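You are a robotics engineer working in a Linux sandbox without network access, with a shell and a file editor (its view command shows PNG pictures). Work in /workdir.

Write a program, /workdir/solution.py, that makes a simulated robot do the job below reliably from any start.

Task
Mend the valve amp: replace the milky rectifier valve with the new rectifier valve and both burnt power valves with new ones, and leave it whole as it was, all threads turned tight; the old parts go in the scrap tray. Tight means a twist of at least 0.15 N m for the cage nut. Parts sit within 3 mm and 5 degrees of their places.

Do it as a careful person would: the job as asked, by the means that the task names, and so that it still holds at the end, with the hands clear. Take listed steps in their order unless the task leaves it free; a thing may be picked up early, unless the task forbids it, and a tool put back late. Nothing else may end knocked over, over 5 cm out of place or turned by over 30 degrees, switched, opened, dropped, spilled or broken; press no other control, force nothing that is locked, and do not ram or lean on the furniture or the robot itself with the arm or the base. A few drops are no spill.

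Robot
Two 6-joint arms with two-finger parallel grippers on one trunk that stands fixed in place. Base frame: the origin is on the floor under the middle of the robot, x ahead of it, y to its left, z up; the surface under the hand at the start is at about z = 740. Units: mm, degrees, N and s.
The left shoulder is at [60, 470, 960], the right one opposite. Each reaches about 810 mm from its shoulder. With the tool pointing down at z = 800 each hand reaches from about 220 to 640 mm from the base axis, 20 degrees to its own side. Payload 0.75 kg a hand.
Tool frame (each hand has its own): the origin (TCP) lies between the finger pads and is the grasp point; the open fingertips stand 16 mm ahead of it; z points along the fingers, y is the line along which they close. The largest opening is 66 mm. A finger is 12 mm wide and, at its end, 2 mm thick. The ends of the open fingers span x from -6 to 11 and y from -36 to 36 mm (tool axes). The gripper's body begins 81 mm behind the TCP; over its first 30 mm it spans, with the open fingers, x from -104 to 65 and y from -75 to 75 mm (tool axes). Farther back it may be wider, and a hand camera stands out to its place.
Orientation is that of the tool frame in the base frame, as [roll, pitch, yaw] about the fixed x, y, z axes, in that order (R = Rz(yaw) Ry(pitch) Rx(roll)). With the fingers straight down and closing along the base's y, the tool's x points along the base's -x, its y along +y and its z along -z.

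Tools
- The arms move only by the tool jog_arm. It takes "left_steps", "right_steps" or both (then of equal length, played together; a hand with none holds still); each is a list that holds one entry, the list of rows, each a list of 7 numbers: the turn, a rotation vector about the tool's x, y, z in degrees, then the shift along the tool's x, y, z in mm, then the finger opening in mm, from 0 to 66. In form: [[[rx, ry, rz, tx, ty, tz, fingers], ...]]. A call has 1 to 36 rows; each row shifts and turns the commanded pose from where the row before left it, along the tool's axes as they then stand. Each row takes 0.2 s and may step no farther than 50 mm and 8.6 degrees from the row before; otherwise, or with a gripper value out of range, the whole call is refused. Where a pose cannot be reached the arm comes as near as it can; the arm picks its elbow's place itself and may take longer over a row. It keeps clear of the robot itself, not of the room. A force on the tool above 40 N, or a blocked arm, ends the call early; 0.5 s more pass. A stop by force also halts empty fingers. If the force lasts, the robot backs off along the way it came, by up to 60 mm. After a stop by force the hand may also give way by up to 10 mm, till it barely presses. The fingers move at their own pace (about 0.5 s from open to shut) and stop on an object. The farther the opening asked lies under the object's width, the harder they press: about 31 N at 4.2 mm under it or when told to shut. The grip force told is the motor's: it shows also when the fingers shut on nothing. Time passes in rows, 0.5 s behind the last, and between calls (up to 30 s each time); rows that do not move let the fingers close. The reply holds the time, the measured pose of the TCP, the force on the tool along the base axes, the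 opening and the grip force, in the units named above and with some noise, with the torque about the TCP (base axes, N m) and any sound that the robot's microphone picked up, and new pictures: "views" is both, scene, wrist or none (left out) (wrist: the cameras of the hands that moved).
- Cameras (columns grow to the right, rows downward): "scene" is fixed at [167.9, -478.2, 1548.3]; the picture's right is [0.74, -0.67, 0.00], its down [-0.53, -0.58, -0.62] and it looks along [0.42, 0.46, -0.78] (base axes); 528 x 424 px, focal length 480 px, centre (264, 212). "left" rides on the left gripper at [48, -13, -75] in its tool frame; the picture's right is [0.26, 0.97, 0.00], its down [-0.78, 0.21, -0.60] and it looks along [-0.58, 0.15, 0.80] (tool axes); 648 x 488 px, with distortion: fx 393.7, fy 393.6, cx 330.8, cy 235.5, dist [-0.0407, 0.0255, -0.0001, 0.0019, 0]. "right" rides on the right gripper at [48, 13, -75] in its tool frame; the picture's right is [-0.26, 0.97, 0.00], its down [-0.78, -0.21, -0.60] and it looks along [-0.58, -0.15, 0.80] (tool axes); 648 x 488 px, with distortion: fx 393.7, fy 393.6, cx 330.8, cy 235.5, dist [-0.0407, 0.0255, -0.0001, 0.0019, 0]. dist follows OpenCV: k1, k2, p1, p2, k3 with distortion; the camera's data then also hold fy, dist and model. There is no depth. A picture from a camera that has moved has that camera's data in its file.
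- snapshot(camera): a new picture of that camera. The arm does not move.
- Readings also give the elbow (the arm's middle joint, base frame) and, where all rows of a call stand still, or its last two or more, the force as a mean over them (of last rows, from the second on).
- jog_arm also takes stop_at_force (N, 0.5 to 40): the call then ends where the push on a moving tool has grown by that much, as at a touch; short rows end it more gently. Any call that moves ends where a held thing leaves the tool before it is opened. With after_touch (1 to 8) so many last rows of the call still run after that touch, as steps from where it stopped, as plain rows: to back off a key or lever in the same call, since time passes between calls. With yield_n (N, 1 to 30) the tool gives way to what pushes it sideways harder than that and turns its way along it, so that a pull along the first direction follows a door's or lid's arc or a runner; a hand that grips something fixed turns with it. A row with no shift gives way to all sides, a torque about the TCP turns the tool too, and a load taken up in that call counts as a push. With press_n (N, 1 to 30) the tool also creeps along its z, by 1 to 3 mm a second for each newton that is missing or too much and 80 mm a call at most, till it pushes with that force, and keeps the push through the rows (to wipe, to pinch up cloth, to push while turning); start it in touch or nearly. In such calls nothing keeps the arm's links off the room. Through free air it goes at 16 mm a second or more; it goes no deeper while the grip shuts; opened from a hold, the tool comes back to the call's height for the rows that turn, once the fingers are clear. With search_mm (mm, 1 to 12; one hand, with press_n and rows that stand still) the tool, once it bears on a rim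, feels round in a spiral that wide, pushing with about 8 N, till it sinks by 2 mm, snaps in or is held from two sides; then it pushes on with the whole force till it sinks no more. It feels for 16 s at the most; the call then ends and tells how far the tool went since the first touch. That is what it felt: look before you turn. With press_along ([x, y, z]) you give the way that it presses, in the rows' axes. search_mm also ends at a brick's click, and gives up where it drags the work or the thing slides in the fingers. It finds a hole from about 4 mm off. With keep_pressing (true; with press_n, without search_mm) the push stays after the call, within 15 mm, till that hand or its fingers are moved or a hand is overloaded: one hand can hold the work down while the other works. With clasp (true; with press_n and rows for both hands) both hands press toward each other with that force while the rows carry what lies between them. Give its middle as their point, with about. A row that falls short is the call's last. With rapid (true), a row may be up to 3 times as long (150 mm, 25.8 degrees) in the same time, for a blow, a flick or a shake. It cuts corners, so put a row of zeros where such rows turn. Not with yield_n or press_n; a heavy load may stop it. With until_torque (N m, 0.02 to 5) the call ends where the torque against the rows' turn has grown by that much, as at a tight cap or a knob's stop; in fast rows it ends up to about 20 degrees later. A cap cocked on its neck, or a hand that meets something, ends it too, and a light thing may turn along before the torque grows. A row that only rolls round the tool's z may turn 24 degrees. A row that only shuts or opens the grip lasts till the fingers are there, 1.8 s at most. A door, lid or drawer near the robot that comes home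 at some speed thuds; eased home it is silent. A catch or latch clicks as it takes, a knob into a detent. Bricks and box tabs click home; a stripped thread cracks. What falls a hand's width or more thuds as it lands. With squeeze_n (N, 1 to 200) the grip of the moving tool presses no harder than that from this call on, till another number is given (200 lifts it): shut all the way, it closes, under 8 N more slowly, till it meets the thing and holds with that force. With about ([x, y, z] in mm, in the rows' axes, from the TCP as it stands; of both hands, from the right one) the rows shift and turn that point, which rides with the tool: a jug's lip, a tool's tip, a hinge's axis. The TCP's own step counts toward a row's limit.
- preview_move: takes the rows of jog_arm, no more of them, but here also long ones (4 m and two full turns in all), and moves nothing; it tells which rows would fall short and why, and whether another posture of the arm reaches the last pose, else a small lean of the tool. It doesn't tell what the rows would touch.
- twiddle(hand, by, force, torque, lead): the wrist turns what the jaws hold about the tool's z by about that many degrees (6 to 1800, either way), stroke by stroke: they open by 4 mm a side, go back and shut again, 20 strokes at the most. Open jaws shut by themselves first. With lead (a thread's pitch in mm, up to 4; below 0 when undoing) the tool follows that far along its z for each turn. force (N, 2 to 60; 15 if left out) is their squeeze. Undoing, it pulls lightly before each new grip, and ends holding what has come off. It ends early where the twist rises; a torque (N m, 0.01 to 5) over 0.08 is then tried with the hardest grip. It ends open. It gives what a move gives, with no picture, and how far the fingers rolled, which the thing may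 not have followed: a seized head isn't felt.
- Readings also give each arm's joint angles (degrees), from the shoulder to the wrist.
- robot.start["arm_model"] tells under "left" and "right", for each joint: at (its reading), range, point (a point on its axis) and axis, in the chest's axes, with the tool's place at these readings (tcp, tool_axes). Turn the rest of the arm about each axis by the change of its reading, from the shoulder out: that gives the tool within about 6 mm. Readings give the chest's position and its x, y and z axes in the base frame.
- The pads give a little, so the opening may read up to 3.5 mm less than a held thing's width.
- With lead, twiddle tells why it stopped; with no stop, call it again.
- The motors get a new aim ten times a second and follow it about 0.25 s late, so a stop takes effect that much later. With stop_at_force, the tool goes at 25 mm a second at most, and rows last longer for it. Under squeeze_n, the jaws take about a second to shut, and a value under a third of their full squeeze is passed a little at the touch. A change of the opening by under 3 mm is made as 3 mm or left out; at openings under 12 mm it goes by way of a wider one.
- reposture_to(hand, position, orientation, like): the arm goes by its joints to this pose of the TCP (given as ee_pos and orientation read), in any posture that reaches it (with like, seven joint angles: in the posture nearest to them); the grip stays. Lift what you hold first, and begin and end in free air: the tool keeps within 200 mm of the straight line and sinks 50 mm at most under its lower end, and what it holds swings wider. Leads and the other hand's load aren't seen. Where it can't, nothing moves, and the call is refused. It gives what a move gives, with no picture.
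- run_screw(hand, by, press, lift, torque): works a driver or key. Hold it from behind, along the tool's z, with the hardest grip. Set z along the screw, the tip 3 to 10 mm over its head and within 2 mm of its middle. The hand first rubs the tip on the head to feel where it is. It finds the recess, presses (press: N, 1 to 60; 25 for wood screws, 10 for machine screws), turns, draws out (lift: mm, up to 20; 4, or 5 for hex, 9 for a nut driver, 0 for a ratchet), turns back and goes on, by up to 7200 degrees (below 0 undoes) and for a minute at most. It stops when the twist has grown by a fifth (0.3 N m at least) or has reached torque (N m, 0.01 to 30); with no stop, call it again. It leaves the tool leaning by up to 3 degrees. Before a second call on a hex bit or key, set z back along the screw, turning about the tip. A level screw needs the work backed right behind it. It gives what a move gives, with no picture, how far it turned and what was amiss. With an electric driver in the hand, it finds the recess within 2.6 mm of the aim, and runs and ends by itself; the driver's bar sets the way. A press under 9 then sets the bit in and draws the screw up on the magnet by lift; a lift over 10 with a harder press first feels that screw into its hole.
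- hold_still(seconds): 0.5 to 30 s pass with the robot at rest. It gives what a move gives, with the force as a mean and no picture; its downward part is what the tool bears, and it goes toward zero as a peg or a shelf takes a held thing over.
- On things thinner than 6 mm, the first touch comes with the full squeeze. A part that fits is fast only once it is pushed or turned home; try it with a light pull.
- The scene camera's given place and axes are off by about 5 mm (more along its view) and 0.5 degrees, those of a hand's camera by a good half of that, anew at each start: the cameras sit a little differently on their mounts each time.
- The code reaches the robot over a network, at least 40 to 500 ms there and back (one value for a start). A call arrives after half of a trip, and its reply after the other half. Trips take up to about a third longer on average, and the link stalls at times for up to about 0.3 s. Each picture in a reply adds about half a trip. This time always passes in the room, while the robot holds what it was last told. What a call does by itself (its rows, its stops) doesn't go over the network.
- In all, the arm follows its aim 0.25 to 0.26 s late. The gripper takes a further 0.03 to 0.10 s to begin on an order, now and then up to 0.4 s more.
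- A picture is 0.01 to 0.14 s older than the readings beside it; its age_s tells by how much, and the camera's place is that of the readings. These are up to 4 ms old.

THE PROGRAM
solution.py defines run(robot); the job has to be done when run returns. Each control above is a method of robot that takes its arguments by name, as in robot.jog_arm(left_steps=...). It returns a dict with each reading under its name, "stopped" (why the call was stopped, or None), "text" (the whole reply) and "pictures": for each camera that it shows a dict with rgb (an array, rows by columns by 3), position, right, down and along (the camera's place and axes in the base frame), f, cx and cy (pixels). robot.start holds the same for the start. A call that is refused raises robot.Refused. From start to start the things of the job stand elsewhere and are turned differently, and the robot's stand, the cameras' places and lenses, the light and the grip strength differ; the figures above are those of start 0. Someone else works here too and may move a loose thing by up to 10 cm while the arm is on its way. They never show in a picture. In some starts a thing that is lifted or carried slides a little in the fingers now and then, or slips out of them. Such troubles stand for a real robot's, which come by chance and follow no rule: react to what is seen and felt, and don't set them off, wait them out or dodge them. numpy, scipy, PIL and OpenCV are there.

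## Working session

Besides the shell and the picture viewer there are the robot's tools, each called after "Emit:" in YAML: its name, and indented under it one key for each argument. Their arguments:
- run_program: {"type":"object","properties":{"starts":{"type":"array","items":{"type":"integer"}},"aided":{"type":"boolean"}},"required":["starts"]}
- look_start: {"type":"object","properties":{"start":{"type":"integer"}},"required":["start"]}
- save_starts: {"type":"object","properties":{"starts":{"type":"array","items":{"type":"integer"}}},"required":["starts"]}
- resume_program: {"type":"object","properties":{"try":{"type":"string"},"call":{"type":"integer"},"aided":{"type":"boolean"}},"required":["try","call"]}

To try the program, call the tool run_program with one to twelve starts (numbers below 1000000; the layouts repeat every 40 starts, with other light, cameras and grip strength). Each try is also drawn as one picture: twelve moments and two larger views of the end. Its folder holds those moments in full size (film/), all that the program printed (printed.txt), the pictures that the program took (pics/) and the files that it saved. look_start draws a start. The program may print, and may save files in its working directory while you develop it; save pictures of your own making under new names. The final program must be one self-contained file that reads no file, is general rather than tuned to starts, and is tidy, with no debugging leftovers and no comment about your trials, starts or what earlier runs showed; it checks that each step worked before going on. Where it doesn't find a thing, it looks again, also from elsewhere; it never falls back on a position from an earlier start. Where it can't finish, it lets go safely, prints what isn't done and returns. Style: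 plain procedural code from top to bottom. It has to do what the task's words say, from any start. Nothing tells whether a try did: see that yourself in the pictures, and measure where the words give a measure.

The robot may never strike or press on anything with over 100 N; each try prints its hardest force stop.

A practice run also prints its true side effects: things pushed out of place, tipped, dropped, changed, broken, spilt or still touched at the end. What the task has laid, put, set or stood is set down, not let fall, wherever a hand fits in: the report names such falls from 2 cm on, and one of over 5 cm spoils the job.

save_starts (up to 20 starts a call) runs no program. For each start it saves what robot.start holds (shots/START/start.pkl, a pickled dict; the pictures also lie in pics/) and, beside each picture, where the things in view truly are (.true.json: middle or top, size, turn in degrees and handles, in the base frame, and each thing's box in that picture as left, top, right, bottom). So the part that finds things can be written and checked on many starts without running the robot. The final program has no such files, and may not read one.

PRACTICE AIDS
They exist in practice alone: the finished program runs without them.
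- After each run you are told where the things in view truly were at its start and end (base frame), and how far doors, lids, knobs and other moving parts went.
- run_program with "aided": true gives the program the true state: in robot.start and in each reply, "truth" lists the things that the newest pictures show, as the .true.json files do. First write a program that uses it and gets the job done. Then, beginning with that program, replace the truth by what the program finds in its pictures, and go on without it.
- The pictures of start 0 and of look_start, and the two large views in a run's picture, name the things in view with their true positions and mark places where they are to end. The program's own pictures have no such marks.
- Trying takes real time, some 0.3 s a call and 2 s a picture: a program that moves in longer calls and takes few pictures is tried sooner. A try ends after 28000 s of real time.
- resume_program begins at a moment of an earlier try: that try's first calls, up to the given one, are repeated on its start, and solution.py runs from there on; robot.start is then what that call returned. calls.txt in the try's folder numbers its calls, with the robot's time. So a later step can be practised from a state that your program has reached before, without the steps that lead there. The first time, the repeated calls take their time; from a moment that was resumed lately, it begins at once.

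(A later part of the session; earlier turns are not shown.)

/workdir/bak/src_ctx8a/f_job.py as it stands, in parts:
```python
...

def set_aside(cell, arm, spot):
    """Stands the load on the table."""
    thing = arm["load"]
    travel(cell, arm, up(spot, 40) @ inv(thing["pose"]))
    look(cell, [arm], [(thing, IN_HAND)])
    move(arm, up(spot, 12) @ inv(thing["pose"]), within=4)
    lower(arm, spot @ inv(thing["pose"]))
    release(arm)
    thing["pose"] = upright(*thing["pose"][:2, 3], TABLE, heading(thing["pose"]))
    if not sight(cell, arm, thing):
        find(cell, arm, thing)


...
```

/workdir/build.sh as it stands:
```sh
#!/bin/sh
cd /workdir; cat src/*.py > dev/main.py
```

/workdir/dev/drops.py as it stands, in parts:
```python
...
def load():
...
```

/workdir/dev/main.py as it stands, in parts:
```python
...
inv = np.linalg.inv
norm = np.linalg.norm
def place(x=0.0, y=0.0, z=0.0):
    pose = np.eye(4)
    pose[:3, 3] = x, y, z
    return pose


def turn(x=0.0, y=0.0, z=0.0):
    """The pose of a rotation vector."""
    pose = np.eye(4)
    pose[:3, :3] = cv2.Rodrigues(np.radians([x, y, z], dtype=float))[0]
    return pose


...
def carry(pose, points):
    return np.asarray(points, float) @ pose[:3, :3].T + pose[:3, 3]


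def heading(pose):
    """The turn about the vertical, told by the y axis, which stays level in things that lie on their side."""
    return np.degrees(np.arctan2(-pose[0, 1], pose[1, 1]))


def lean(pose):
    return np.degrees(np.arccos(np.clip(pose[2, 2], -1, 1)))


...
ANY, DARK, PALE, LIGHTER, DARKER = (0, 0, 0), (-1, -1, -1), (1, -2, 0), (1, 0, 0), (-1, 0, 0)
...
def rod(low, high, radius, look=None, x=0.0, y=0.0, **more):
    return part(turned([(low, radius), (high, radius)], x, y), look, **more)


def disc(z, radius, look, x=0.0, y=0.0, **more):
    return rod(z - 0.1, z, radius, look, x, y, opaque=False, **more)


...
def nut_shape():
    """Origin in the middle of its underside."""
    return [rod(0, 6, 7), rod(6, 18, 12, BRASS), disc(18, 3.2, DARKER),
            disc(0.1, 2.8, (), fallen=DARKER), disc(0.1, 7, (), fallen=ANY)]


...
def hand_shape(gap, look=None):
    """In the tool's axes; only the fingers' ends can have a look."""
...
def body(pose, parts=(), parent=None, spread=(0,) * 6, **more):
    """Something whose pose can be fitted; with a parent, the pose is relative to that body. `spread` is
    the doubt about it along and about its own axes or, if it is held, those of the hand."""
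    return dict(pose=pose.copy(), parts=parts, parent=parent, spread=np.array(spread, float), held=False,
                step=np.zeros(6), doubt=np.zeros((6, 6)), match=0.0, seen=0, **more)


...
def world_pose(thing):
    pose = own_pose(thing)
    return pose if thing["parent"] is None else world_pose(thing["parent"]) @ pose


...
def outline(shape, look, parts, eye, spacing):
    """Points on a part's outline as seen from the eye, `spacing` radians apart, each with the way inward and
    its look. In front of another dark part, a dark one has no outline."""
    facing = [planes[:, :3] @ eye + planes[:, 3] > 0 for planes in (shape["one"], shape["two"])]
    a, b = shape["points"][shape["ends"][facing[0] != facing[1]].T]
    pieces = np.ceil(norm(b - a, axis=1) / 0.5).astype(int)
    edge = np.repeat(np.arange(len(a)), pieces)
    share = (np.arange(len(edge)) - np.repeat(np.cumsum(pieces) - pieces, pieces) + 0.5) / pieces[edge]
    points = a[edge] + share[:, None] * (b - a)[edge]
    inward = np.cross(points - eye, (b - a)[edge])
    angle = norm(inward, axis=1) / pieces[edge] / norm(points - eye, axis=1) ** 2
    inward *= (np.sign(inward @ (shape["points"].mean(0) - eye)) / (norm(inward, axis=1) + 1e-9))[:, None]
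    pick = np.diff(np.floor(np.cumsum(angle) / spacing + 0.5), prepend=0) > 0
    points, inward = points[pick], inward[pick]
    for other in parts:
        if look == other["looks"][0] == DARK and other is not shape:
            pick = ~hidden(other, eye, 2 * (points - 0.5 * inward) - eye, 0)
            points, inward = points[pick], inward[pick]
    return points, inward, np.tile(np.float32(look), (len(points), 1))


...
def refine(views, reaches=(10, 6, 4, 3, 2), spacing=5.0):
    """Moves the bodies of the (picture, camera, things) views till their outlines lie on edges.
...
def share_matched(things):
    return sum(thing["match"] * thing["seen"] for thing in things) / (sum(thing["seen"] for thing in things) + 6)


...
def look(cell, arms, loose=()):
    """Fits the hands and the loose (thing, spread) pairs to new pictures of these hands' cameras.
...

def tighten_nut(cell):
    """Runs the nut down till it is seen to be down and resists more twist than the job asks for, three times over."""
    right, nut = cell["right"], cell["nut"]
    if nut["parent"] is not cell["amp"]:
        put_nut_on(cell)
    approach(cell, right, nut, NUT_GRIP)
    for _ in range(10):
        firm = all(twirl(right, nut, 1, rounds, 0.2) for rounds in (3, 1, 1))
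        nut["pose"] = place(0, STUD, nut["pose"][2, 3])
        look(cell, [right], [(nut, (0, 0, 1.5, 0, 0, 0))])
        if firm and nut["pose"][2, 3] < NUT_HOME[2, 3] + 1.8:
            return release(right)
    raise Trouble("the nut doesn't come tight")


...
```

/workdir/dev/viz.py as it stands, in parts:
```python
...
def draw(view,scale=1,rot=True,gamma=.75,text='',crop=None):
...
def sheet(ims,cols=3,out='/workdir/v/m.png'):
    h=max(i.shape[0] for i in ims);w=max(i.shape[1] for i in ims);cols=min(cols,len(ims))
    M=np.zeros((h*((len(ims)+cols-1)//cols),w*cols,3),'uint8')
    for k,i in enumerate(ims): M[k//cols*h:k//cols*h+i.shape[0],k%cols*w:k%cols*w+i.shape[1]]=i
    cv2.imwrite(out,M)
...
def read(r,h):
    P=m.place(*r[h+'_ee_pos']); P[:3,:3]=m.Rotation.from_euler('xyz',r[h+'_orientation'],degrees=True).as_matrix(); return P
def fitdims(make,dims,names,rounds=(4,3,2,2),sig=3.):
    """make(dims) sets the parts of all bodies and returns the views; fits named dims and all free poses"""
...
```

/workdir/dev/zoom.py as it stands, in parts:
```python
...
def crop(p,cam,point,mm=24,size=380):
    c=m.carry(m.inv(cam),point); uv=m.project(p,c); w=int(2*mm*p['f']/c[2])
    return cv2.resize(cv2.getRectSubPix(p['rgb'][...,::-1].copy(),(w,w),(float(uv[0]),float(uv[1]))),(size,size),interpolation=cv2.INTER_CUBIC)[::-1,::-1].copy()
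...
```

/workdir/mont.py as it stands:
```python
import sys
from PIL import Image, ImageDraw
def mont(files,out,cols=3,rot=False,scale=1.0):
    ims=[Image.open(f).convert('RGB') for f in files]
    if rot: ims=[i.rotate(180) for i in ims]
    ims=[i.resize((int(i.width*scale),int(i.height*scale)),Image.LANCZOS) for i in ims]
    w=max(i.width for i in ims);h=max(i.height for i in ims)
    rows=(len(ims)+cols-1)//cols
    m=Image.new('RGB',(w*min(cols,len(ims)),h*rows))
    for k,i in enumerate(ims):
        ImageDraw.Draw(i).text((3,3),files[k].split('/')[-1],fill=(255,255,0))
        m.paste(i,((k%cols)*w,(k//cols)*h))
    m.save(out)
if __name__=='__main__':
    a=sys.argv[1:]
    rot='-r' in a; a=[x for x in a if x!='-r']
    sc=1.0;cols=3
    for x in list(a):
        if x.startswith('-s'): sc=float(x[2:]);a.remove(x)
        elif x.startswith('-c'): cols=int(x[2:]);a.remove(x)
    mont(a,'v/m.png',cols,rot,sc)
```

```bash
cd /workdir; python3 mont.py -c2 runs/040_start27/hunt_019_0.jpg runs/040_start27/fit_021_0.jpg runs/040_start27/fit_404_0.jpg runs/040_start27/fit_422_0.jpg; grep -E "HUNT|confirm" runs/040_start8/trace.txt | cut -c1-200
```

```text
[8 9s] HUNT None [535.5 -43.4 804.2] -1/0 0.87/246 1 views 6s
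[16 25s] HUNT None [540.  -42.1 804.2] -1/0 0.89/260 1 views 7s
[19 41s] HUNT scrap tray [544.9 237.8 754.2] -1/0 0.59/105 1 views 2s
[21 46s] LOOK confirm ok amp 0.80/59 l[-0.2 -2.4  1.8 -0.3 -0.3  0.1] lost 0.81/137 d[ 0.2 -1.   0.   0.   0.   0.1] 1.6s
[24 54s] HUNT valve holder [ 524.8 -246.9  748.1] -1/0 0.76/67 1 views 7s
[26 65s] LOOK confirm ok amp 0.90/147 r[-0.3 -1.   0.2  0.  -0.   0. ] lost 0.99/94 d[-0.1  0.   0.   0.   0.  -0.1] 1.8s
```

View /workdir/v/m.png

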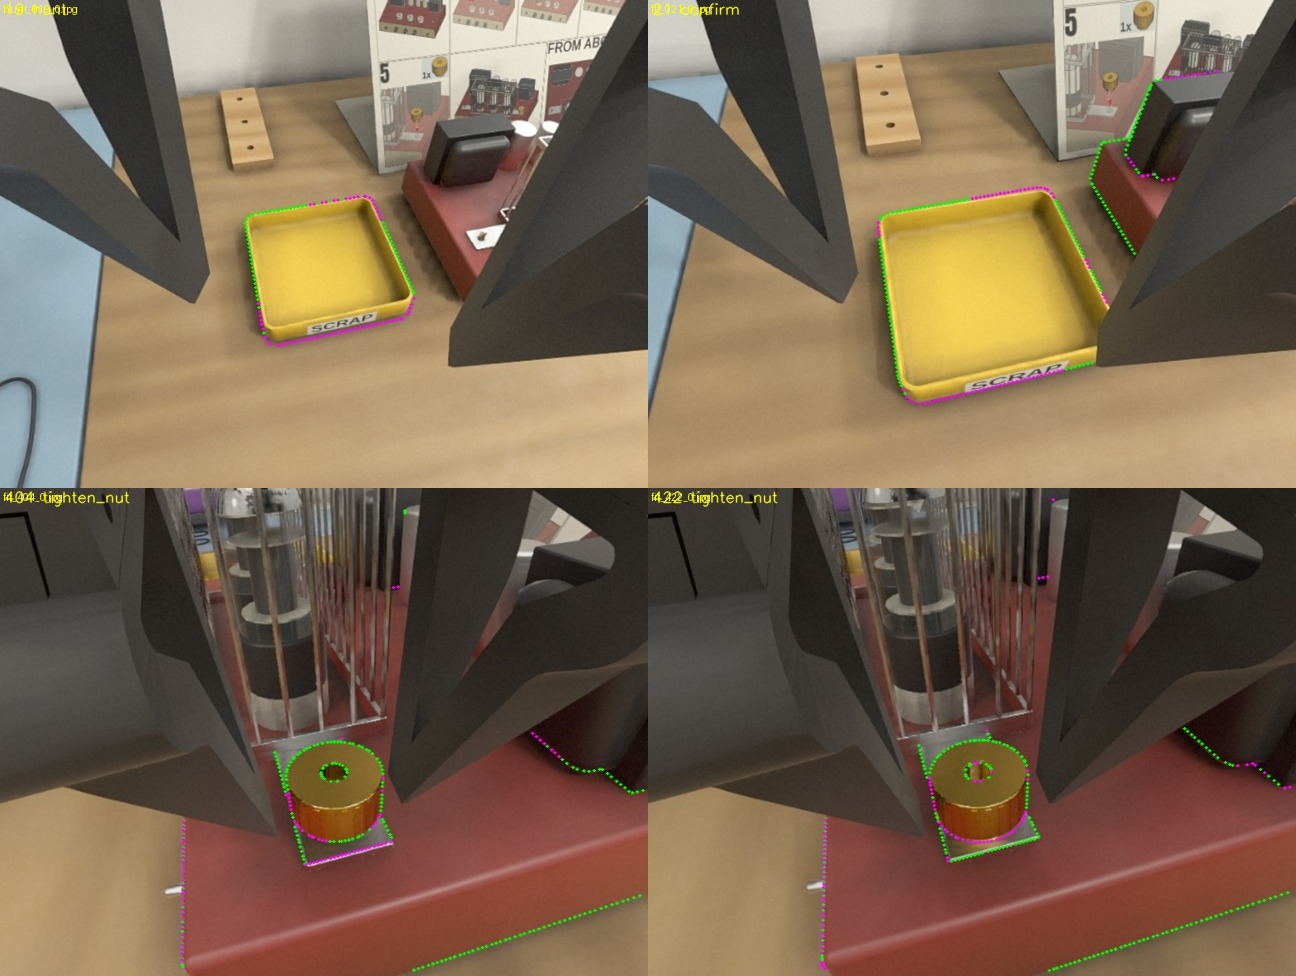

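```bash
cd /workdir; for r in runs/035_* runs/038_* runs/040_*; do echo $r $(grep -oE "(tray|lost) [0-9.]+/[0-9]+" $r/trace.txt | cut -d' ' -f2 | head -9| tr '\n' ' '); done; for r in runs/035_* runs/038_* runs/040_*; do echo $r $(grep -E "LOOK tighten" $r/trace.txt | grep -oE "nut [0-9.]+/[0-9]+" | cut -d' ' -f2 | tr '\n' ' '); done
```

```text
runs/035_start1 0.67/102 1.00/107 1.00/170 1.00/95 1.00/173 1.00/65 1.00/150
runs/035_start10 0.73/107 0.98/113 1.00/168 1.00/102 1.00/164 1.00/82 1.00/159
runs/035_start11 0.79/105 1.00/114 0.99/170 1.00/104 1.00/166 1.00/76 1.00/159
runs/035_start21 0.71/104 1.00/110 1.00/172 1.00/99 1.00/169 1.00/81 1.00/146
runs/035_start5 0.67/106 1.00/109 1.00/165 1.00/101 1.00/168 1.00/90 1.00/159
runs/035_start7 0.70/103
runs/035_start8 0.62/104 1.00/110 1.00/168 1.00/104 1.00/167 1.00/64 1.00/165
runs/035_start9 0.77/105 1.00/104 1.00/169 1.00/93 1.00/166 1.00/59 1.00/153
runs/038_start0 0.73/105 1.00/112 1.00/171 1.00/105 1.00/167 1.00/72 1.00/163
runs/038_start18 0.71/103 1.00/112 1.00/169 1.00/101 1.00/168 1.00/57 1.00/158
runs/038_start19 0.64/104 1.00/105 1.00/168 1.00/93 1.00/163 1.00/59 1.00/150
runs/038_start20 0.79/102 1.00/114 1.00/168 1.00/102 1.00/164 1.00/82 1.00/160
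runs/038_start23 0.68/105 1.00/115 1.00/165 1.00/99 1.00/160 1.00/65 1.00/154
runs/038_start24 0.72/102 1.00/109 1.00/169 1.00/94 1.00/166 1.00/57 1.00/161
runs/038_start25 0.73/106 1.00/114 1.00/171 1.00/99 1.00/172 1.00/55 1.00/162
runs/038_start26 0.72/100 1.00/110 1.00/167 1.00/102 1.00/167 0.99/67 1.00/158
runs/038_start27 0.62/100 1.00/110 1.00/169 1.00/101 1.00/169 1.00/73 1.00/144
runs/038_start73 0.74/102 0.90/109 0.99/173 1.00/95 1.00/168 1.00/68 1.00/156
runs/040_start27 0.56/129 0.95/96 1.00/104 1.00/166 1.00/112 1.00/166 1.00/87 1.00/156
runs/040_start8 0.81/137 0.99/94 1.00/109 1.00/168 1.00/112 1.00/167 1.00/68 1.00/165
runs/035_start1 0.80/81 0.74/81 0.73/79 0.72/81 0.65/80 0.66/81
runs/035_start10 0.65/79 0.67/80 0.62/80 0.60/81 0.60/81 0.61/81
runs/035_start11 0.79/81 0.81/82 0.67/82 0.66/82 0.57/82 0.55/82
runs/035_start21 0.64/77 0.72/77 0.69/78 0.64/77 0.63/77 0.62/77
runs/035_start5 0.66/82 0.62/81 0.63/81 0.62/82 0.57/82 0.56/82
runs/035_start7
runs/035_start8 0.73/80 0.73/81 0.73/81 0.60/81 0.64/81 0.61/79
runs/035_start9 0.71/82 0.78/82 0.68/82 0.59/81 0.57/82 0.65/79
runs/038_start0
runs/038_start18
runs/038_start19 0.78/77 0.83/77 0.71/78 0.74/77 0.67/77 0.72/75
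runs/038_start20 0.67/75 0.68/75 0.70/76 0.58/76 0.56/76 0.56/74
runs/038_start23 0.69/79 0.74/78 0.69/79 0.63/79 0.63/79 0.63/80
runs/038_start24 0.75/77 0.68/78 0.57/77 0.56/78 0.50/78 0.49/78
runs/038_start25 0.73/82 0.69/82 0.65/83 0.57/83 0.58/83 0.61/83
runs/038_start26 0.73/77 0.68/76 0.59/77 0.57/77 0.54/76 0.50/78
runs/038_start27 0.60/77 0.71/77 0.74/76 0.62/77 0.58/76 0.66/75
runs/038_start73 0.77/77 0.77/78 0.68/80 0.60/78 0.58/78 0.57/79
runs/040_start27 0.73/76 0.78/76 0.73/77 0.54/78 0.51/78 0.60/79
runs/040_start8 0.69/81 0.80/80 0.68/80 0.69/81 0.58/80 0.57/82
```

```bash
cd /workdir; grep -E "LOOK|HUNT|SETTLE|APPROACH|Trouble|truth cage nut" runs/039_start7/trace.txt | cut -c1-190 | head -60; cat dev/drops.py; ls runs/036_*/drop* 
```

```text
[90 0s]   truth cage nut [526.0, -162.0, 805.0] 126.0 90
[97 291s] LOOK confirm FAILED amp 0.88/286 r[ 0.2 -0.3 -0.7  0.2  0.1  0. ] lost 0.28/43 d[ 0.  0.  0.  0.  0. -0.] 3.0s
[99 297s] LOOK survey_view ok amp 0.88/240 r[-1.2 -2.1 -0.4  0.1 -0.  -0.2] 1.4s
[99 297s] HUNT nut [ 533.5 -163.1  805.9] -27/89 0.74/23 1 views 2s
[101 303s] LOOK confirm ok amp 0.84/314 r[ 0.  -0.6  0.1 -0.   0.  -0. ] lost 0.70/30 d[-5.2 -1.3  0.2 -4.5 17.6  3.3] 2.3s
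[101 303s] SETTLE lost [ 533.4 -163.6  803.4] -31/72 -> [ 533.4 -163.6  803.4] -31/72 
[101 303s]   truth cage nut [526.0, -162.0, 805.0] 126.0 90
[101 303s] APPROACH right cage grip 90/40 [500.2 -52.2 854. ] 1/0
[103 310s] LOOK sight ok amp 0.74/118 r[ 0.9  0.6 -0.5  0.1  0.  -0.1] cage 0.92/133 d[-0.1  0.1 -0.  -0.  -0.  -0. ] 1.5s
[105 313s] LOOK sight ok amp 0.84/99 r[-1.3  0.5  0.1 -0.  -0.1 -0.2] cage 0.89/163 d[-0.2  0.2 -0.1 -0.  -0.   0. ] 1.7s
[118 340s] LOOK put_down ok amp 0.00/0 r[-0.4  0.2  0.3  0.2  0.   0. ] cage 0.65/142 d[-0.4 -2.4 -0.1 -1.2  0.2  0.3] 1.6s
[120 347s] LOOK put_down ok amp 0.92/52 r[-1.7  0.7  0.   0.  -0.1 -0. ] cage 0.66/142 d[-0.1 -0.  -0.1 -0.1  0.1  0.1] 2.4s
[128 363s] SETTLE cage [270.8 -54.  798.9] 1/0 -> [270.8 -54.  800. ] 1/0 
[129 363s] LOOK sight ok amp 0.97/77 r[-0.4  0.5 -0.8  0.   0.1  0.1] cage 0.87/95 d[-1.2 -3.2  0.   0.   0.  -0.1] 1.3s
[129 363s] SETTLE cage [269.7 -57.2 800. ] 1/0 -> [269.7 -57.2 800. ] 1/0 
[129 363s] APPROACH right nut grip -0/65 [ 533.4 -163.6  803.4] 144/72
[131 369s] LOOK sight FAILED amp 0.73/298 r[ 0.1 -0.7  0.7  0.2  0.1 -0.1] nut 0.45/43 d[ 0. -0.  0. -0. -0.  0.] 2.5s
[131 369s] Trouble: the nut isn't where it was.
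[132 369s]   truth cage nut [526.0, -162.0, 805.0] 126.0 90
[139 385s] LOOK confirm ok amp 0.86/339 r[-0.7 -0.2  0.3  0.1 -0.2 -0.1] lost 0.61/41 d[ 26.1  10.3  -1.  -11.8   0.3  -1.7] 2.4s
[139 385s] SETTLE lost [ 529.2 -163.4  804.8] -0/12 -> [ 529.2 -163.4  803. ] -0/0 
[139 385s]   truth cage nut [526.0, -162.0, 805.0] 126.0 90
[139 385s] APPROACH right nut grip 90/15 [ 529.2 -163.4  803. ] -15/0
[141 392s] LOOK sight FAILED amp 0.86/318 r[ 0.5  0.2 -0.4  0.1  0.2  0.1] nut 0.53/40 d[ 0.  0.  0.  0.  0. -0.] 2.8s
[141 392s] Trouble: the nut isn't where it was.
[142 392s]   truth cage nut [526.0, -162.0, 805.0] 126.0 90
[149 406s] LOOK confirm ok amp 0.84/343 r[-0.3 -0.3 -0.   0.1 -0.1 -0. ] lost 0.68/42 d[29.2 12.9 -4.2 -1.6 -4.4 -1.7] 2.4s
[149 406s] SETTLE lost [ 531.5 -162.3  801.8] -0/5 -> [ 531.5 -162.3  803. ] -0/0 
[149 406s]   truth cage nut [526.0, -162.0, 805.0] 126.0 90
[149 406s] APPROACH right nut grip 90/15 [ 531.5 -162.3  803. ] -15/0
[151 412s] LOOK sight FAILED amp 0.87/317 r[ 0.3  0.1 -0.3  0.1  0.1  0.1] nut 0.41/38 d[-0.  0.  0.  0.  0.  0.] 2.2s
[151 412s] Trouble: the nut isn't where it was.
[152 412s]   truth cage nut [526.0, -162.0, 805.0] 126.0 90
[159 427s] LOOK confirm ok amp 0.86/342 r[-0.4 -0.1  0.   0.  -0.1 -0. ] lost 0.62/42 d[28.5 14.3 -4.2  6.7  0.3  3.3] 2.2s
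[159 427s] SETTLE lost [ 531.5 -162.2  801.7] 5/7 -> [ 531.5 -162.2  803. ] 5/0 
[159 427s]   truth cage nut [526.0, -162.0, 805.0] 126.0 90
[159 427s] APPROACH right nut grip 90/15 [ 531.5 -162.2  803. ] -10/0
[161 433s] LOOK sight FAILED amp 0.90/317 r[ 0.1  0.2 -0.3  0.1  0.1  0.1] nut 0.50/50 d[ 0.  0.  0.  0.  0. -0.] 2.3s
[161 433s] Trouble: the nut isn't where it was.
[162 433s]   truth cage nut [526.0, -162.0, 805.0] 126.0 90
[169 448s] LOOK confirm ok amp 0.85/337 r[-0.1  0.1  0.   0.1  0.  -0. ] lost 0.60/42 d[27.2 13.5 -2.1  4.7 -0.4 -0.3] 2.1s
[169 448s] SETTLE lost [ 530.2 -162.7  803.9] 1/5 -> [ 530.2 -162.7  803. ] 1/0 
[169 448s]   truth cage nut [526.0, -162.0, 805.0] 126.0 90
[169 448s] APPROACH right nut grip 90/15 [ 530.2 -162.7  803. ] -14/0
[171 454s] LOOK sight FAILED amp 0.88/313 r[ 0.1  0.2 -0.2  0.1  0.1  0. ] nut 0.44/32 d[ 0.  0.  0.  0.  0. -0.] 2.2s
[171 454s] Trouble: the nut isn't where it was.
[172 454s]   truth cage nut [526.0, -162.0, 805.0] 126.0 90
[179 468s] LOOK confirm ok amp 0.86/338 r[-0.   0.1  0.   0.1 -0.  -0. ] lost 0.59/41 d[ 27.2  10.4  -1.8 -11.9  -1.5   5.4] 2.4s
[179 468s] SETTLE lost [ 529.9 -163.3  804. ] 7/12 -> [ 529.9 -163.3  803. ] 7/0 
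[179 468s]   truth cage nut [526.0, -162.0, 805.0] 126.0 90
[179 468s] APPROACH right nut grip 90/15 [ 529.9 -163.3  803. ] -23/0
[181 474s] LOOK sight FAILED amp 0.88/330 r[ 0.1  0.2 -0.2  0.1  0.   0.1] nut 0.53/47 d[0. 0. 0. 0. 0. 0.] 2.3s
[181 474s] Trouble: the nut isn't where it was.
[182 474s]   truth cage nut [526.0, -162.0, 805.0] 126.0 90
[189 489s] LOOK confirm ok amp 0.86/337 r[-0.1 -0.3 -0.1  0.  -0.  -0. ] lost 0.61/41 d[25.4 10.9 -0.4 -7.4  1.9 -0.8] 2.1s
[189 489s] SETTLE lost [ 528.7 -163.5  805.5] 1/8 -> [ 528.7 -163.5  803. ] 1/0 
[189 489s]   truth cage nut [526.0, -162.0, 805.0] 126.0 90
[189 489s] APPROACH right nut grip 90/15 [ 528.7 -163.5  803. ] -14/0
[191 495s] LOOK sight ok amp 0.86/318 r[ 0.6  0.3  0.3  0.   0.  -0. ] nut 0.70/47 d[-2.9 -1.5  2.5 -9.8 23.  -7.6] 2.2s
[192 498s] Trouble: the right arm can't reach its place.
import pickle,glob,sys,numpy as np
sys.path.insert(0,'/workdir/dev')
import main as m
np.set_printoptions(precision=1,suppress=True,linewidth=220)
WORD=dict(nut='cage nut',cage='valve cage',old0='milky',old1='burnt',old2='burnt',new0='new rect',new1='new power',new2='new power')
def load():
    out=[]
    for d in sorted(glob.glob('/workdir/runs/036*')):
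        for f in sorted(glob.glob(d+'/drop_*.pkl')):
            r=pickle.load(open(f,'rb')); r['file']=f[14:]
            W=r['amp']@m.inv(m.upright(501,-50,740)); r['W']=W
            c={}
            for tl in r['truth']:
                for t in tl:
                    if WORD[r['name']] in t['name']: c[tuple(t['centre'])]=t
            # drop those that are where the model has a known thing, or an earlier drop
            known=[m.carry(m.inv(W)@p,(0,0,41)) for k,p in r['things'].items() if k[:3]==r['name'][:3]]+[np.array(o['t']['centre']) for o in out if o['file'][:12]==r['file'][:12] and o['t'] and WORD[o['name']]==WORD[r['name']]]
            tray=[k for k in c if r['name'][:3]=='old' and abs(k[0]-537)<6 and min(abs(k[1]-230),abs(k[1]-190))<6]
            c=[t for k,t in c.items() if all(np.linalg.norm(np.array(k)-q)>12 for q in known) and k not in tray]
            r['t']=c[0] if c else None; r['n']=len(c); out.append(r)
    return out
if __name__=='__main__':
    for r in sorted(load(),key=lambda r:r['name'][:3]):
        t=r['t']; at=m.carry(m.inv(r['W']),r['at'][:3,3])
        print(r['file'],r['name'],'from',at.round(),'->',t and (t['centre'],t['yaw'],t['tilt']),r['n'],'d',t and round(np.linalg.norm(at[:2]-t['centre'][:2])),[(v['look'],v['ok']) for v in r['views'] if not v['ok']],len(r['views']))
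runs/036_start13/drop_0.pkl
runs/036_start13/drop_2.pkl
runs/036_start13/drop_4.pkl
runs/036_start13/drop_7.pkl
runs/036_start13/drop_8.pkl
runs/036_start14/drop_0.pkl
runs/036_start14/drop_2.pkl
runs/036_start14/drop_4.pkl
runs/036_start14/drop_5.pkl
runs/036_start14/drop_6.pkl
runs/036_start14/drop_7.pkl
runs/036_start14/drop_8.pkl
runs/036_start15/drop_0.pkl
runs/036_start15/drop_2.pkl
runs/036_start15/drop_3.pkl
runs/036_start15/drop_4.pkl
runs/036_start15/drop_5.pkl
runs/036_start15/drop_6.pkl
runs/036_start15/drop_8.pkl
runs/036_start16/drop_0.pkl
runs/036_start16/drop_2.pkl
runs/036_start16/drop_3.pkl
runs/036_start16/drop_4.pkl
runs/036_start16/drop_5.pkl
runs/036_start16/drop_6.pkl
runs/036_start16/drop_7.pkl
runs/036_start16/drop_8.pkl
runs/036_start17/drop_0.pkl
runs/036_start17/drop_2.pkl
runs/036_start17/drop_4.pkl
runs/036_start17/drop_5.pkl
runs/036_start17/drop_7.pkl
runs/036_start17/drop_8.pkl
runs/036_start2/drop_0.pkl
runs/036_start2/drop_2.pkl
runs/036_start2/drop_4.pkl
runs/036_start2/drop_6.pkl
runs/036_start2/drop_7.pkl
runs/036_start2/drop_8.pkl
runs/036_start3/drop_0.pkl
runs/036_start3/drop_2.pkl
runs/036_start3/drop_3.pkl
runs/036_start3/drop_4.pkl
runs/036_start3/drop_6.pkl
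runs/036_start3/drop_7.pkl
runs/036_start3/drop_8.pkl
runs/036_start4/drop_0.pkl
runs/036_start4/drop_2.pkl
runs/036_start4/drop_3.pkl
runs/036_start4/drop_5.pkl
runs/036_start4/drop_6.pkl
runs/036_start4/drop_8.pkl
```

```bash
cd /workdir; python3 dev/drops.py | grep " nut "; cat > dev/nutset.py <<'E'
"""nut views from hooked runs -> dev/nutset.pkl (paths only)"""
import sys,pickle,glob,json,numpy as np; sys.path.insert(0,'/workdir/dev')
import main as m
from PIL import Image
def views_of(run):
    obs=pickle.load(open(f'/workdir/runs/{run}/obs.pkl','rb')); files=[f for f in sorted(glob.glob(f'/workdir/runs/{run}/pics/*.png')) if 'scene' not in f]
    need=sum(len(o['arms']) for o in obs); files=files[-need:]; out=[]
    if len(files)<need: return []
    for o in obs:
        for n,a in o['arms'].items():
            f=files.pop(0)
            if n not in f: return []
            out.append(dict(run=run,call=o['call'],caller=o['caller'],ok=o['ok'],file=f,cam=a['pose']@a['mount'],arm=n,hand=a['pose'],gap=a['gap'],things=o['things'],hands=o['hands']))
    return out
def pic(v):
    p=json.load(open(v['file'][:-4]+'.json')); p['dist']=np.array(p['dist']); p['rgb']=np.array(Image.open(v['file']).convert('RGB')); return p
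SH=dict(amp=m.amp_shape,cage=m.cage_shape,tray=m.tray_shape,holder=m.holder_shape)
def others(v,blank=True):
    T=[m.body(P,SH[k]()) for k,P in v['things'].items() if k in SH]+[m.body(v['hand'],m.hand_shape(v['gap']))]
    for t in T:
        if blank: t['parts']=[dict(s,looks=(None,None)) for s in t['parts']]
    return T
if __name__=='__main__':
    out=[]
    for d in sorted(glob.glob('/workdir/runs/03[589]*')+glob.glob('/workdir/runs/04*')):
        V=views_of(d.split('/')[-1]); print(d,len(V)); out+=V
    pickle.dump(out,open('/workdir/dev/nutset.pkl','wb'))
E
python3 dev/nutset.py
```

```text
036_start13/drop_0.pkl nut from [ 501. -172.  840.] -> ([538.0, -148.0, 803.0], -131.0, 180) 1 d 44 [] 3
036_start14/drop_0.pkl nut from [ 374. -109.  811.] -> ([373.0, -109.0, 749.0], -44.0, 0) 1 d 1 [] 4
036_start15/drop_0.pkl nut from [ 400. -119.  949.] -> ([283.0, -317.0, 751.0], 5.0, 90) 1 d 229 [] 3
036_start16/drop_0.pkl nut from [ 505. -171.  843.] -> ([532.0, -149.0, 803.0], 64.0, 180) 1 d 35 [] 3
036_start17/drop_0.pkl nut from [ 507. -170.  943.] -> ([539.0, -148.0, 803.0], -116.0, 180) 1 d 39 [] 3
036_start2/drop_0.pkl nut from [ 428. -129.  951.] -> ([491.0, -162.0, 806.0], -80.0, 0) 1 d 71 [] 3
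036_start3/drop_0.pkl nut from [ 502. -171.  888.] -> ([498.0, -173.0, 812.0], 107.0, 0) 1 d 4 [] 3
036_start4/drop_0.pkl nut from [ 371. -109.  865.] -> ([369.0, -107.0, 749.0], 138.0, 0) 1 d 2 [] 4
/workdir/runs/035_start1 71
/workdir/runs/035_start10 77
/workdir/runs/035_start11 71
/workdir/runs/035_start21 88
/workdir/runs/035_start5 73
/workdir/runs/035_start7 4
/workdir/runs/035_start8 77
/workdir/runs/035_start9 71
/workdir/runs/038_start0 86
/workdir/runs/038_start18 69
/workdir/runs/038_start19 74
/workdir/runs/038_start20 77
/workdir/runs/038_start23 76
/workdir/runs/038_start24 74
/workdir/runs/038_start25 71
/workdir/runs/038_start26 72
/workdir/runs/038_start27 71
/workdir/runs/038_start73 95
/workdir/runs/039_start7 21
/workdir/runs/040_start27 75
/workdir/runs/040_start8 75
```

```bash
cd /workdir; cat > /tmp/crops.py <<'E'
import sys,pickle,numpy as np,cv2; sys.path.insert(0,'/workdir/dev')
import main as m, viz, nutset as ns, zoom
V=pickle.load(open('dev/nutset.pkl','rb'))
ims=[]
def add(v,P=None,mm=22):
    p=ns.pic(v); P=m.carry(v['things']['nut'],(0,0,9)) if P is None else P
    im=zoom.crop(p,v['cam'],P,mm,216); cv2.putText(im,f"{v['run'][-7:]} {v['call']} {v['caller'][:7]}",(2,12),0,.4,(0,255,255),1,cv2.LINE_AA); ims.append(im)
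for run in ('038_start24','038_start26','040_start27'):
    W=[v for v in V if v['run']==run and 'nut' in v['things']]
    S=[v for v in W if v['caller']=='sight']
    add(S[0]);add(S[1])
    add([v for v in W if v['caller']=='put_down' or v['caller']=='set_aside'][0] if any(v['caller'] in('put_down','set_aside') for v in W) else S[2])
    T=[v for v in W if v['caller']=='tighten_nut']; add(T[0]); add(T[-1])
    add([v for v in S if v['things']['nut'][2,3]<742 and np.linalg.norm(v['cam'][:3,3]-v['things']['nut'][:3,3])<190][-1])
for v in V:
    if v['run']=='039_start7' and v['call'] in(97,99,101,131,139,141,151,191): add(v,np.array([526,-164.,805]))
viz.sheet(ims,6)
E
python3 /tmp/crops.py
```

```text
(no output)
```

View /workdir/v/m.png

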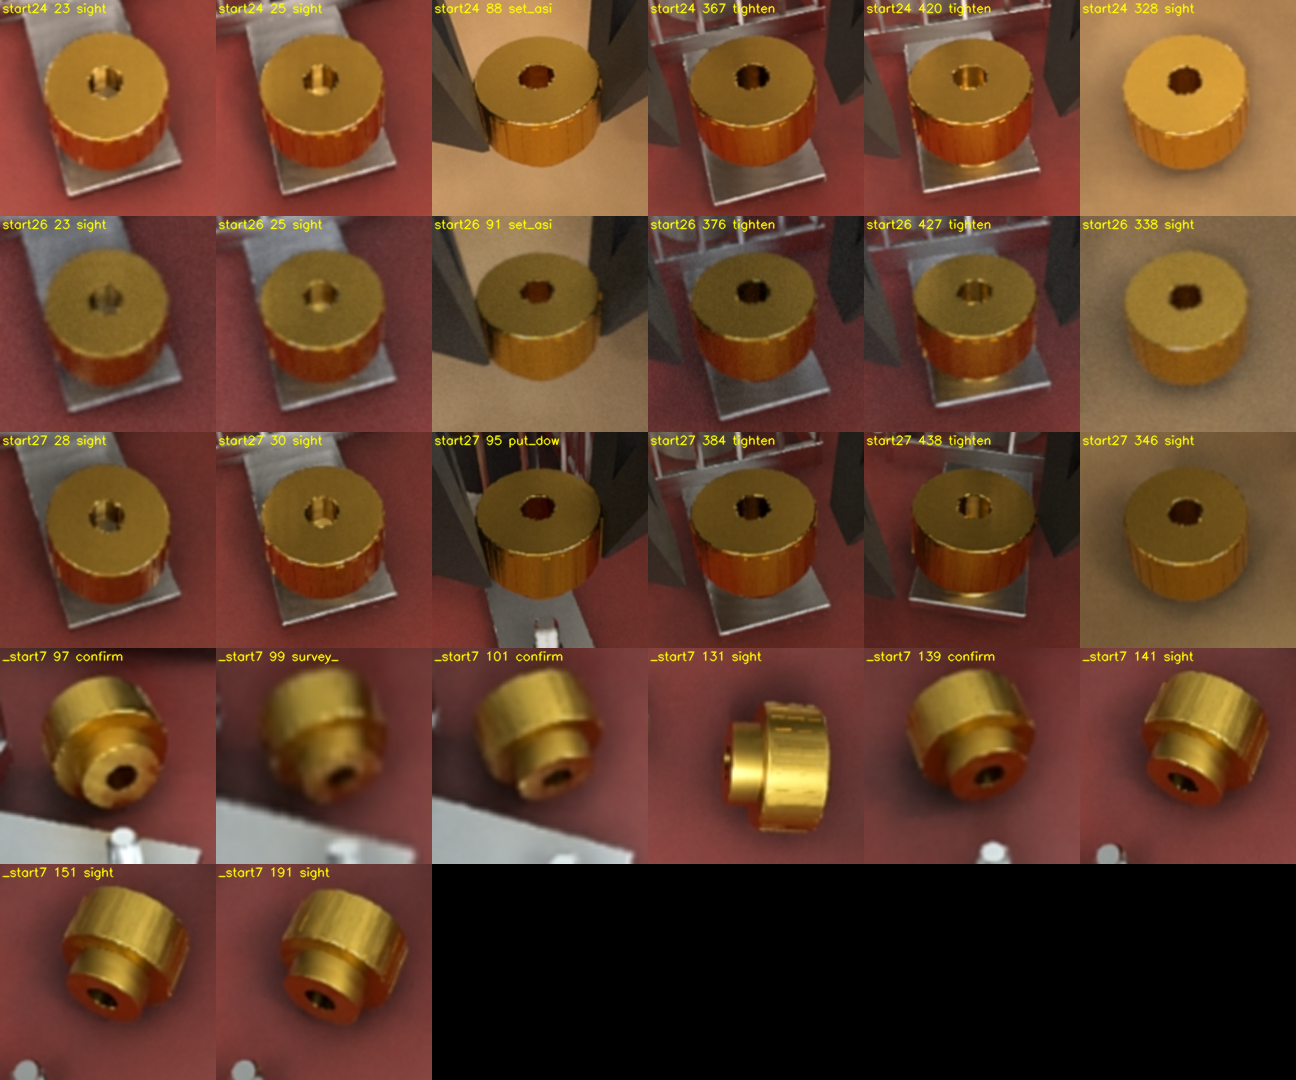

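```bash
cd /workdir; cat > /tmp/nutfit.py <<'E'
import sys,pickle,numpy as np,cv2; sys.path.insert(0,'/workdir/dev')
import main as m, viz, nutset as ns
from main import *
np.set_printoptions(precision=1,suppress=True,linewidth=220)
V=[v for v in pickle.load(open('dev/nutset.pkl','rb')) if v['run']=='039_start7' and v['call'] in (97,101,131,139,141,151,161,171,181,191)]
B=(0,0,3)
def shape(d):
    return [rod(d['z0'],d['z1'],d['rc'],B),rod(d['z1'],d['z2'],d['rh'],B),disc(d['z2']+.05,d['rh']-.3,ANY),disc(d['z1']+.05,d['rh']-.3,ANY),disc(d['z0']+.05,d['rc']-.3,ANY),disc(d['z0']+.05,d['r0'],DARKER),disc(d['z2']+.05,d['r0'],DARKER)]
d=dict(z0=0,z1=6,z2=18,rc=7.5,rh=12,r0=3.)
nut=body(np.eye(4),shape(d))
views=[(ns.pic(v),body(v['cam'],spread=(1.5,1.5,1.,0,0,0)),[nut]+ns.others(v)) for v in V]
best=[]
for yaw in range(0,360,15):
    nut['pose']=place(526,-163,806)@turn(z=yaw)@turn(y=90)@place(0,0,-9); nut['spread']=np.array([4,4,4,8,8,0.]); nut['step']*=0
    for v in views: v[1]['step']*=0
    s=refine(views,(8,5,3,2)); best.append((s,yaw,nut['match']))
best.sort(reverse=True); print(best[:6])
nut['pose']=place(526,-163,806)@turn(z=best[0][1])@turn(y=90)@place(0,0,-9); nut['step']*=0
for v in views: v[1]['step']*=0
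refine(views,(8,5,3,2,2))
def make(d): nut['parts']=shape(d); return views
viz.fitdims(make,d,['z1','z2','rc','rh','r0'],(3,2,2,2))
P=world_pose(nut); print(carry(P,(0,0,9)),heading(P),lean(P),[v[1]['step'][:3] for v in views])
pickle.dump(P,open('/tmp/nutP.pkl','wb'))
viz.sheet([viz.draw(v,4,crop=(carry(P,(0,0,9)),320),text=str(w['call'])) for v,w in zip(views,V)],4)
E
python3 /tmp/nutfit.py
```

```text
[(np.float64(809.2363966118855), 45, np.float64(0.7941475923571006)), (np.float64(752.6869844265345), 60, np.float64(0.729347853126487)), (np.float64(444.973947842518), 30, np.float64(0.4388303233160927)), (np.float64(340.97087353075943), 285, np.float64(0.3650651750864662)), (np.float64(322.52122269318477), 15, np.float64(0.3356100132083088)), (np.float64(319.2891300059957), 75, np.float64(0.3105925389163382))]
inl 0.8380818364592847 mad 0.22032309475652806
z1=6.07(0.07), z2=17.97(0.18), rc=8.00(0.09), rh=12.02(0.11), r0=3.08(0.10)
[ 529.5 -163.   804.7] 37.275217276936 89.38176209440007 [array([-0.3,  0.9,  0.1]), array([ 0.4, -0.1, -0. ]), array([-0.1,  0.1,  0.1]), array([ 0.3, -0.1, -0.1]), array([-0.1, -0.2, -0. ]), array([-0.2, -0.4, -0.1]), array([ 0. , -0.3,  0.1]), array([ 0.1, -0.2,  0.1]), array([-0. , -0.1, -0.2]), array([ 0.3,  0.2, -0.2])]
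```

View /workdir/v/m.png

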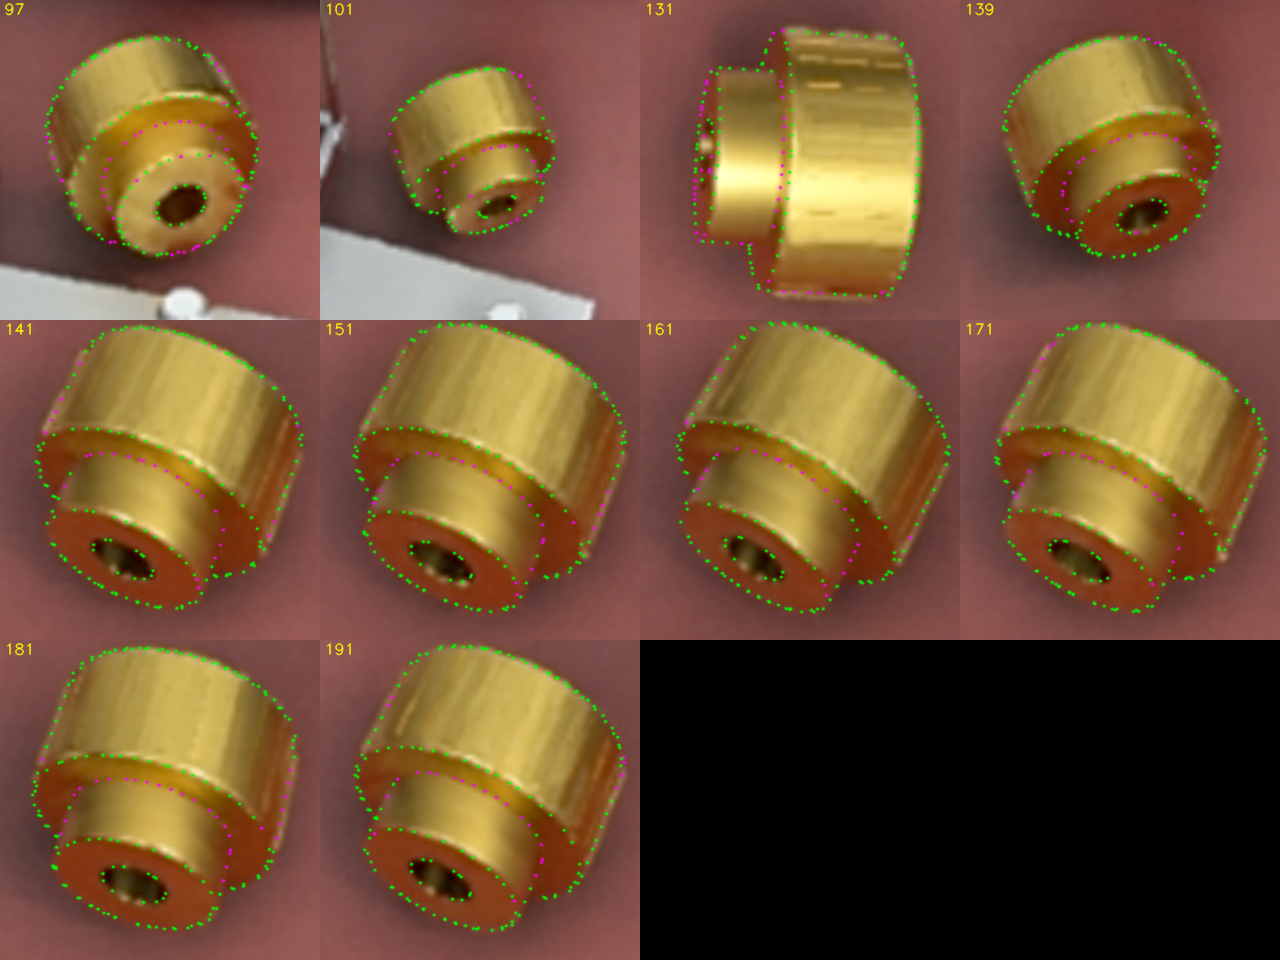

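```bash
cd /workdir; python3 - <<'E'
import re
p='src/c_vision.py'; s=open(p).read()
s=s.replace("its look. In front of another dark part, a dark one has no outline.","its look. In front of another part of the same look, it has no outline.")
s=s.replace('''if look == other["looks"][0] == DARK and other is not shape:''','''if look == other["looks"][0] != ANY and other is not shape:''')
open(p,'w').write(s)
E
./build.sh; cat > /tmp/nutvar.py <<'E'
import sys,pickle,numpy as np,cv2,collections; sys.path.insert(0,'/workdir/dev')
import main as m, viz, nutset as ns
from main import *
np.set_printoptions(precision=2,suppress=True,linewidth=220)
V=pickle.load(open('dev/nutset.pkl','rb')); NP=pickle.load(open('/tmp/nutP.pkl','rb'))
def mk(B,rim=11.7,under=True,hole=ANY):
    return [rod(0,6,8,B),rod(6,18,12,B),disc(18.05,rim,ANY),disc(6.05,rim,ANY if under else (),fallen=ANY),disc(.05,rim-4,ANY if under else (),fallen=ANY),disc(.05,3.1,(),fallen=DARKER),disc(18.05,3.1,hole,fallen=DARKER)]
M=dict(old=m.nut_shape(),a=mk((0,0,3)),b=mk((0,0,4),11.8),c=mk((0,0,4),11.8,False),d=mk((0,-.5,4),11.8,False),e=mk((0,0,4),11.8,False,DARKER))
R=collections.defaultdict(list)
for v in V:
    if 'nut' not in v['things'] or v['arm']!='right' or v['run'][:3]=='035': continue
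    P=NP if v['run']=='039_start7' else v['things']['nut']
    c=carry(inv(v['cam'])@P,(0,0,9))
    if not(40<c[2]<190) or abs(c[:2]).max()>.5*c[2]: continue
    held=norm(carry(inv(v['hand'])@P,(0,0,12)))<16 and v['gap']<26
    cat='lying' if v['run']=='039_start7' else 'held' if held else 'table' if P[2,3]<742 else 'seated' if P[2,3]<799 else 'stud'
    p=ns.pic(v); O=ns.others(v)
    for k,sh in M.items():
        nut=body(P,sh,spread=(1,1,.5,.3,.3,0)); refine([(p,body(v['cam']),[nut]+O)],(4,3,2))
        R[cat,k].append([share_matched([nut]),nut['seen'],*(P[:3,:3]@nut['step'][:3])])
for (cat,k),r in sorted(R.items()):
    r=np.array(r); print(f'{cat:7s}{k:4s}',len(r),'min/10%/med',np.percentile(r[:,0],[0,10,50]),'seen',int(np.median(r[:,1])),'shift',r[:,2:].mean(0),r[:,2:].std(0))
E
python3 /tmp/nutvar.py
```

```text
held   a    39 min/10%/med [0.78 0.8  0.83] seen 148 shift [-0.05 -0.12  0.14] [0.04 0.11 0.06]
held   b    39 min/10%/med [0.8  0.82 0.87] seen 146 shift [-0.03 -0.11  0.1 ] [0.04 0.16 0.11]
held   c    39 min/10%/med [0.77 0.83 0.87] seen 118 shift [-0.01  0.03  0.02] [0.04 0.14 0.1 ]
held   d    39 min/10%/med [0.77 0.83 0.87] seen 118 shift [-0.01  0.03  0.02] [0.04 0.14 0.1 ]
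held   e    39 min/10%/med [0.77 0.83 0.87] seen 118 shift [-0.01  0.03  0.02] [0.04 0.14 0.1 ]
held   old  39 min/10%/med [0.63 0.77 0.82] seen 62 shift [ 0.02  0.05 -0.05] [0.02 0.06 0.05]
lying  a    7 min/10%/med [0.74 0.81 0.88] seen 97 shift [0.07 0.05 0.12] [0.07 0.16 0.16]
lying  b    7 min/10%/med [0.76 0.82 0.89] seen 96 shift [0.09 0.08 0.03] [0.08 0.16 0.16]
lying  c    7 min/10%/med [0.76 0.82 0.89] seen 96 shift [0.09 0.08 0.03] [0.08 0.16 0.16]
lying  d    7 min/10%/med [0.73 0.81 0.88] seen 96 shift [0.09 0.08 0.03] [0.08 0.16 0.16]
lying  e    7 min/10%/med [0.76 0.82 0.89] seen 96 shift [0.09 0.08 0.03] [0.08 0.16 0.16]
lying  old  7 min/10%/med [0.59 0.64 0.69] seen 52 shift [0.02 0.05 0.1 ] [0.13 0.2  0.11]
seated a    59 min/10%/med [0.   0.7  0.81] seen 146 shift [0.02 0.11 0.01] [0.13 0.15 0.1 ]
seated b    59 min/10%/med [0.   0.65 0.82] seen 146 shift [ 0.02  0.16 -0.04] [0.13 0.15 0.11]
seated c    59 min/10%/med [0.   0.65 0.79] seen 123 shift [ 0.03  0.1  -0.04] [0.15 0.17 0.08]
seated d    59 min/10%/med [0.   0.66 0.76] seen 123 shift [ 0.03  0.09 -0.03] [0.15 0.17 0.08]
seated e    59 min/10%/med [0.   0.64 0.79] seen 123 shift [ 0.04  0.11 -0.04] [0.15 0.16 0.08]
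seated old  59 min/10%/med [0.   0.5  0.57] seen 75 shift [-0.01 -0.   -0.02] [0.11 0.1  0.05]
stud   a    59 min/10%/med [0.75 0.8  0.84] seen 124 shift [-0.01  0.03  0.05] [0.09 0.13 0.08]
stud   b    59 min/10%/med [0.76 0.82 0.85] seen 129 shift [-0.01  0.07 -0.  ] [0.09 0.14 0.1 ]
stud   c    59 min/10%/med [0.71 0.78 0.84] seen 107 shift [ 0.01  0.14 -0.04] [0.08 0.13 0.08]
stud   d    59 min/10%/med [0.68 0.76 0.82] seen 107 shift [ 0.01  0.14 -0.04] [0.08 0.13 0.08]
stud   e    59 min/10%/med [0.71 0.78 0.84] seen 107 shift [ 0.01  0.14 -0.04] [0.08 0.13 0.08]
stud   old  59 min/10%/med [0.55 0.64 0.69] seen 63 shift [-0.02  0.06 -0.04] [0.06 0.06 0.05]
table  a    33 min/10%/med [0.   0.83 0.85] seen 99 shift [-0.04 -0.05 -0.01] [0.06 0.07 0.03]
table  b    33 min/10%/med [0.   0.82 0.87] seen 100 shift [-0.01 -0.02 -0.07] [0.05 0.06 0.06]
table  c    33 min/10%/med [0.   0.82 0.85] seen 84 shift [-0.03 -0.01 -0.07] [0.06 0.05 0.05]
table  d    33 min/10%/med [0.   0.82 0.85] seen 84 shift [-0.03 -0.01 -0.07] [0.06 0.05 0.05]
table  e    33 min/10%/med [0.   0.82 0.85] seen 84 shift [-0.03 -0.01 -0.07] [0.06 0.05 0.05]
table  old  33 min/10%/med [0.   0.83 0.85] seen 49 shift [ 0.02  0.04 -0.1 ] [0.02 0.02 0.04]
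```

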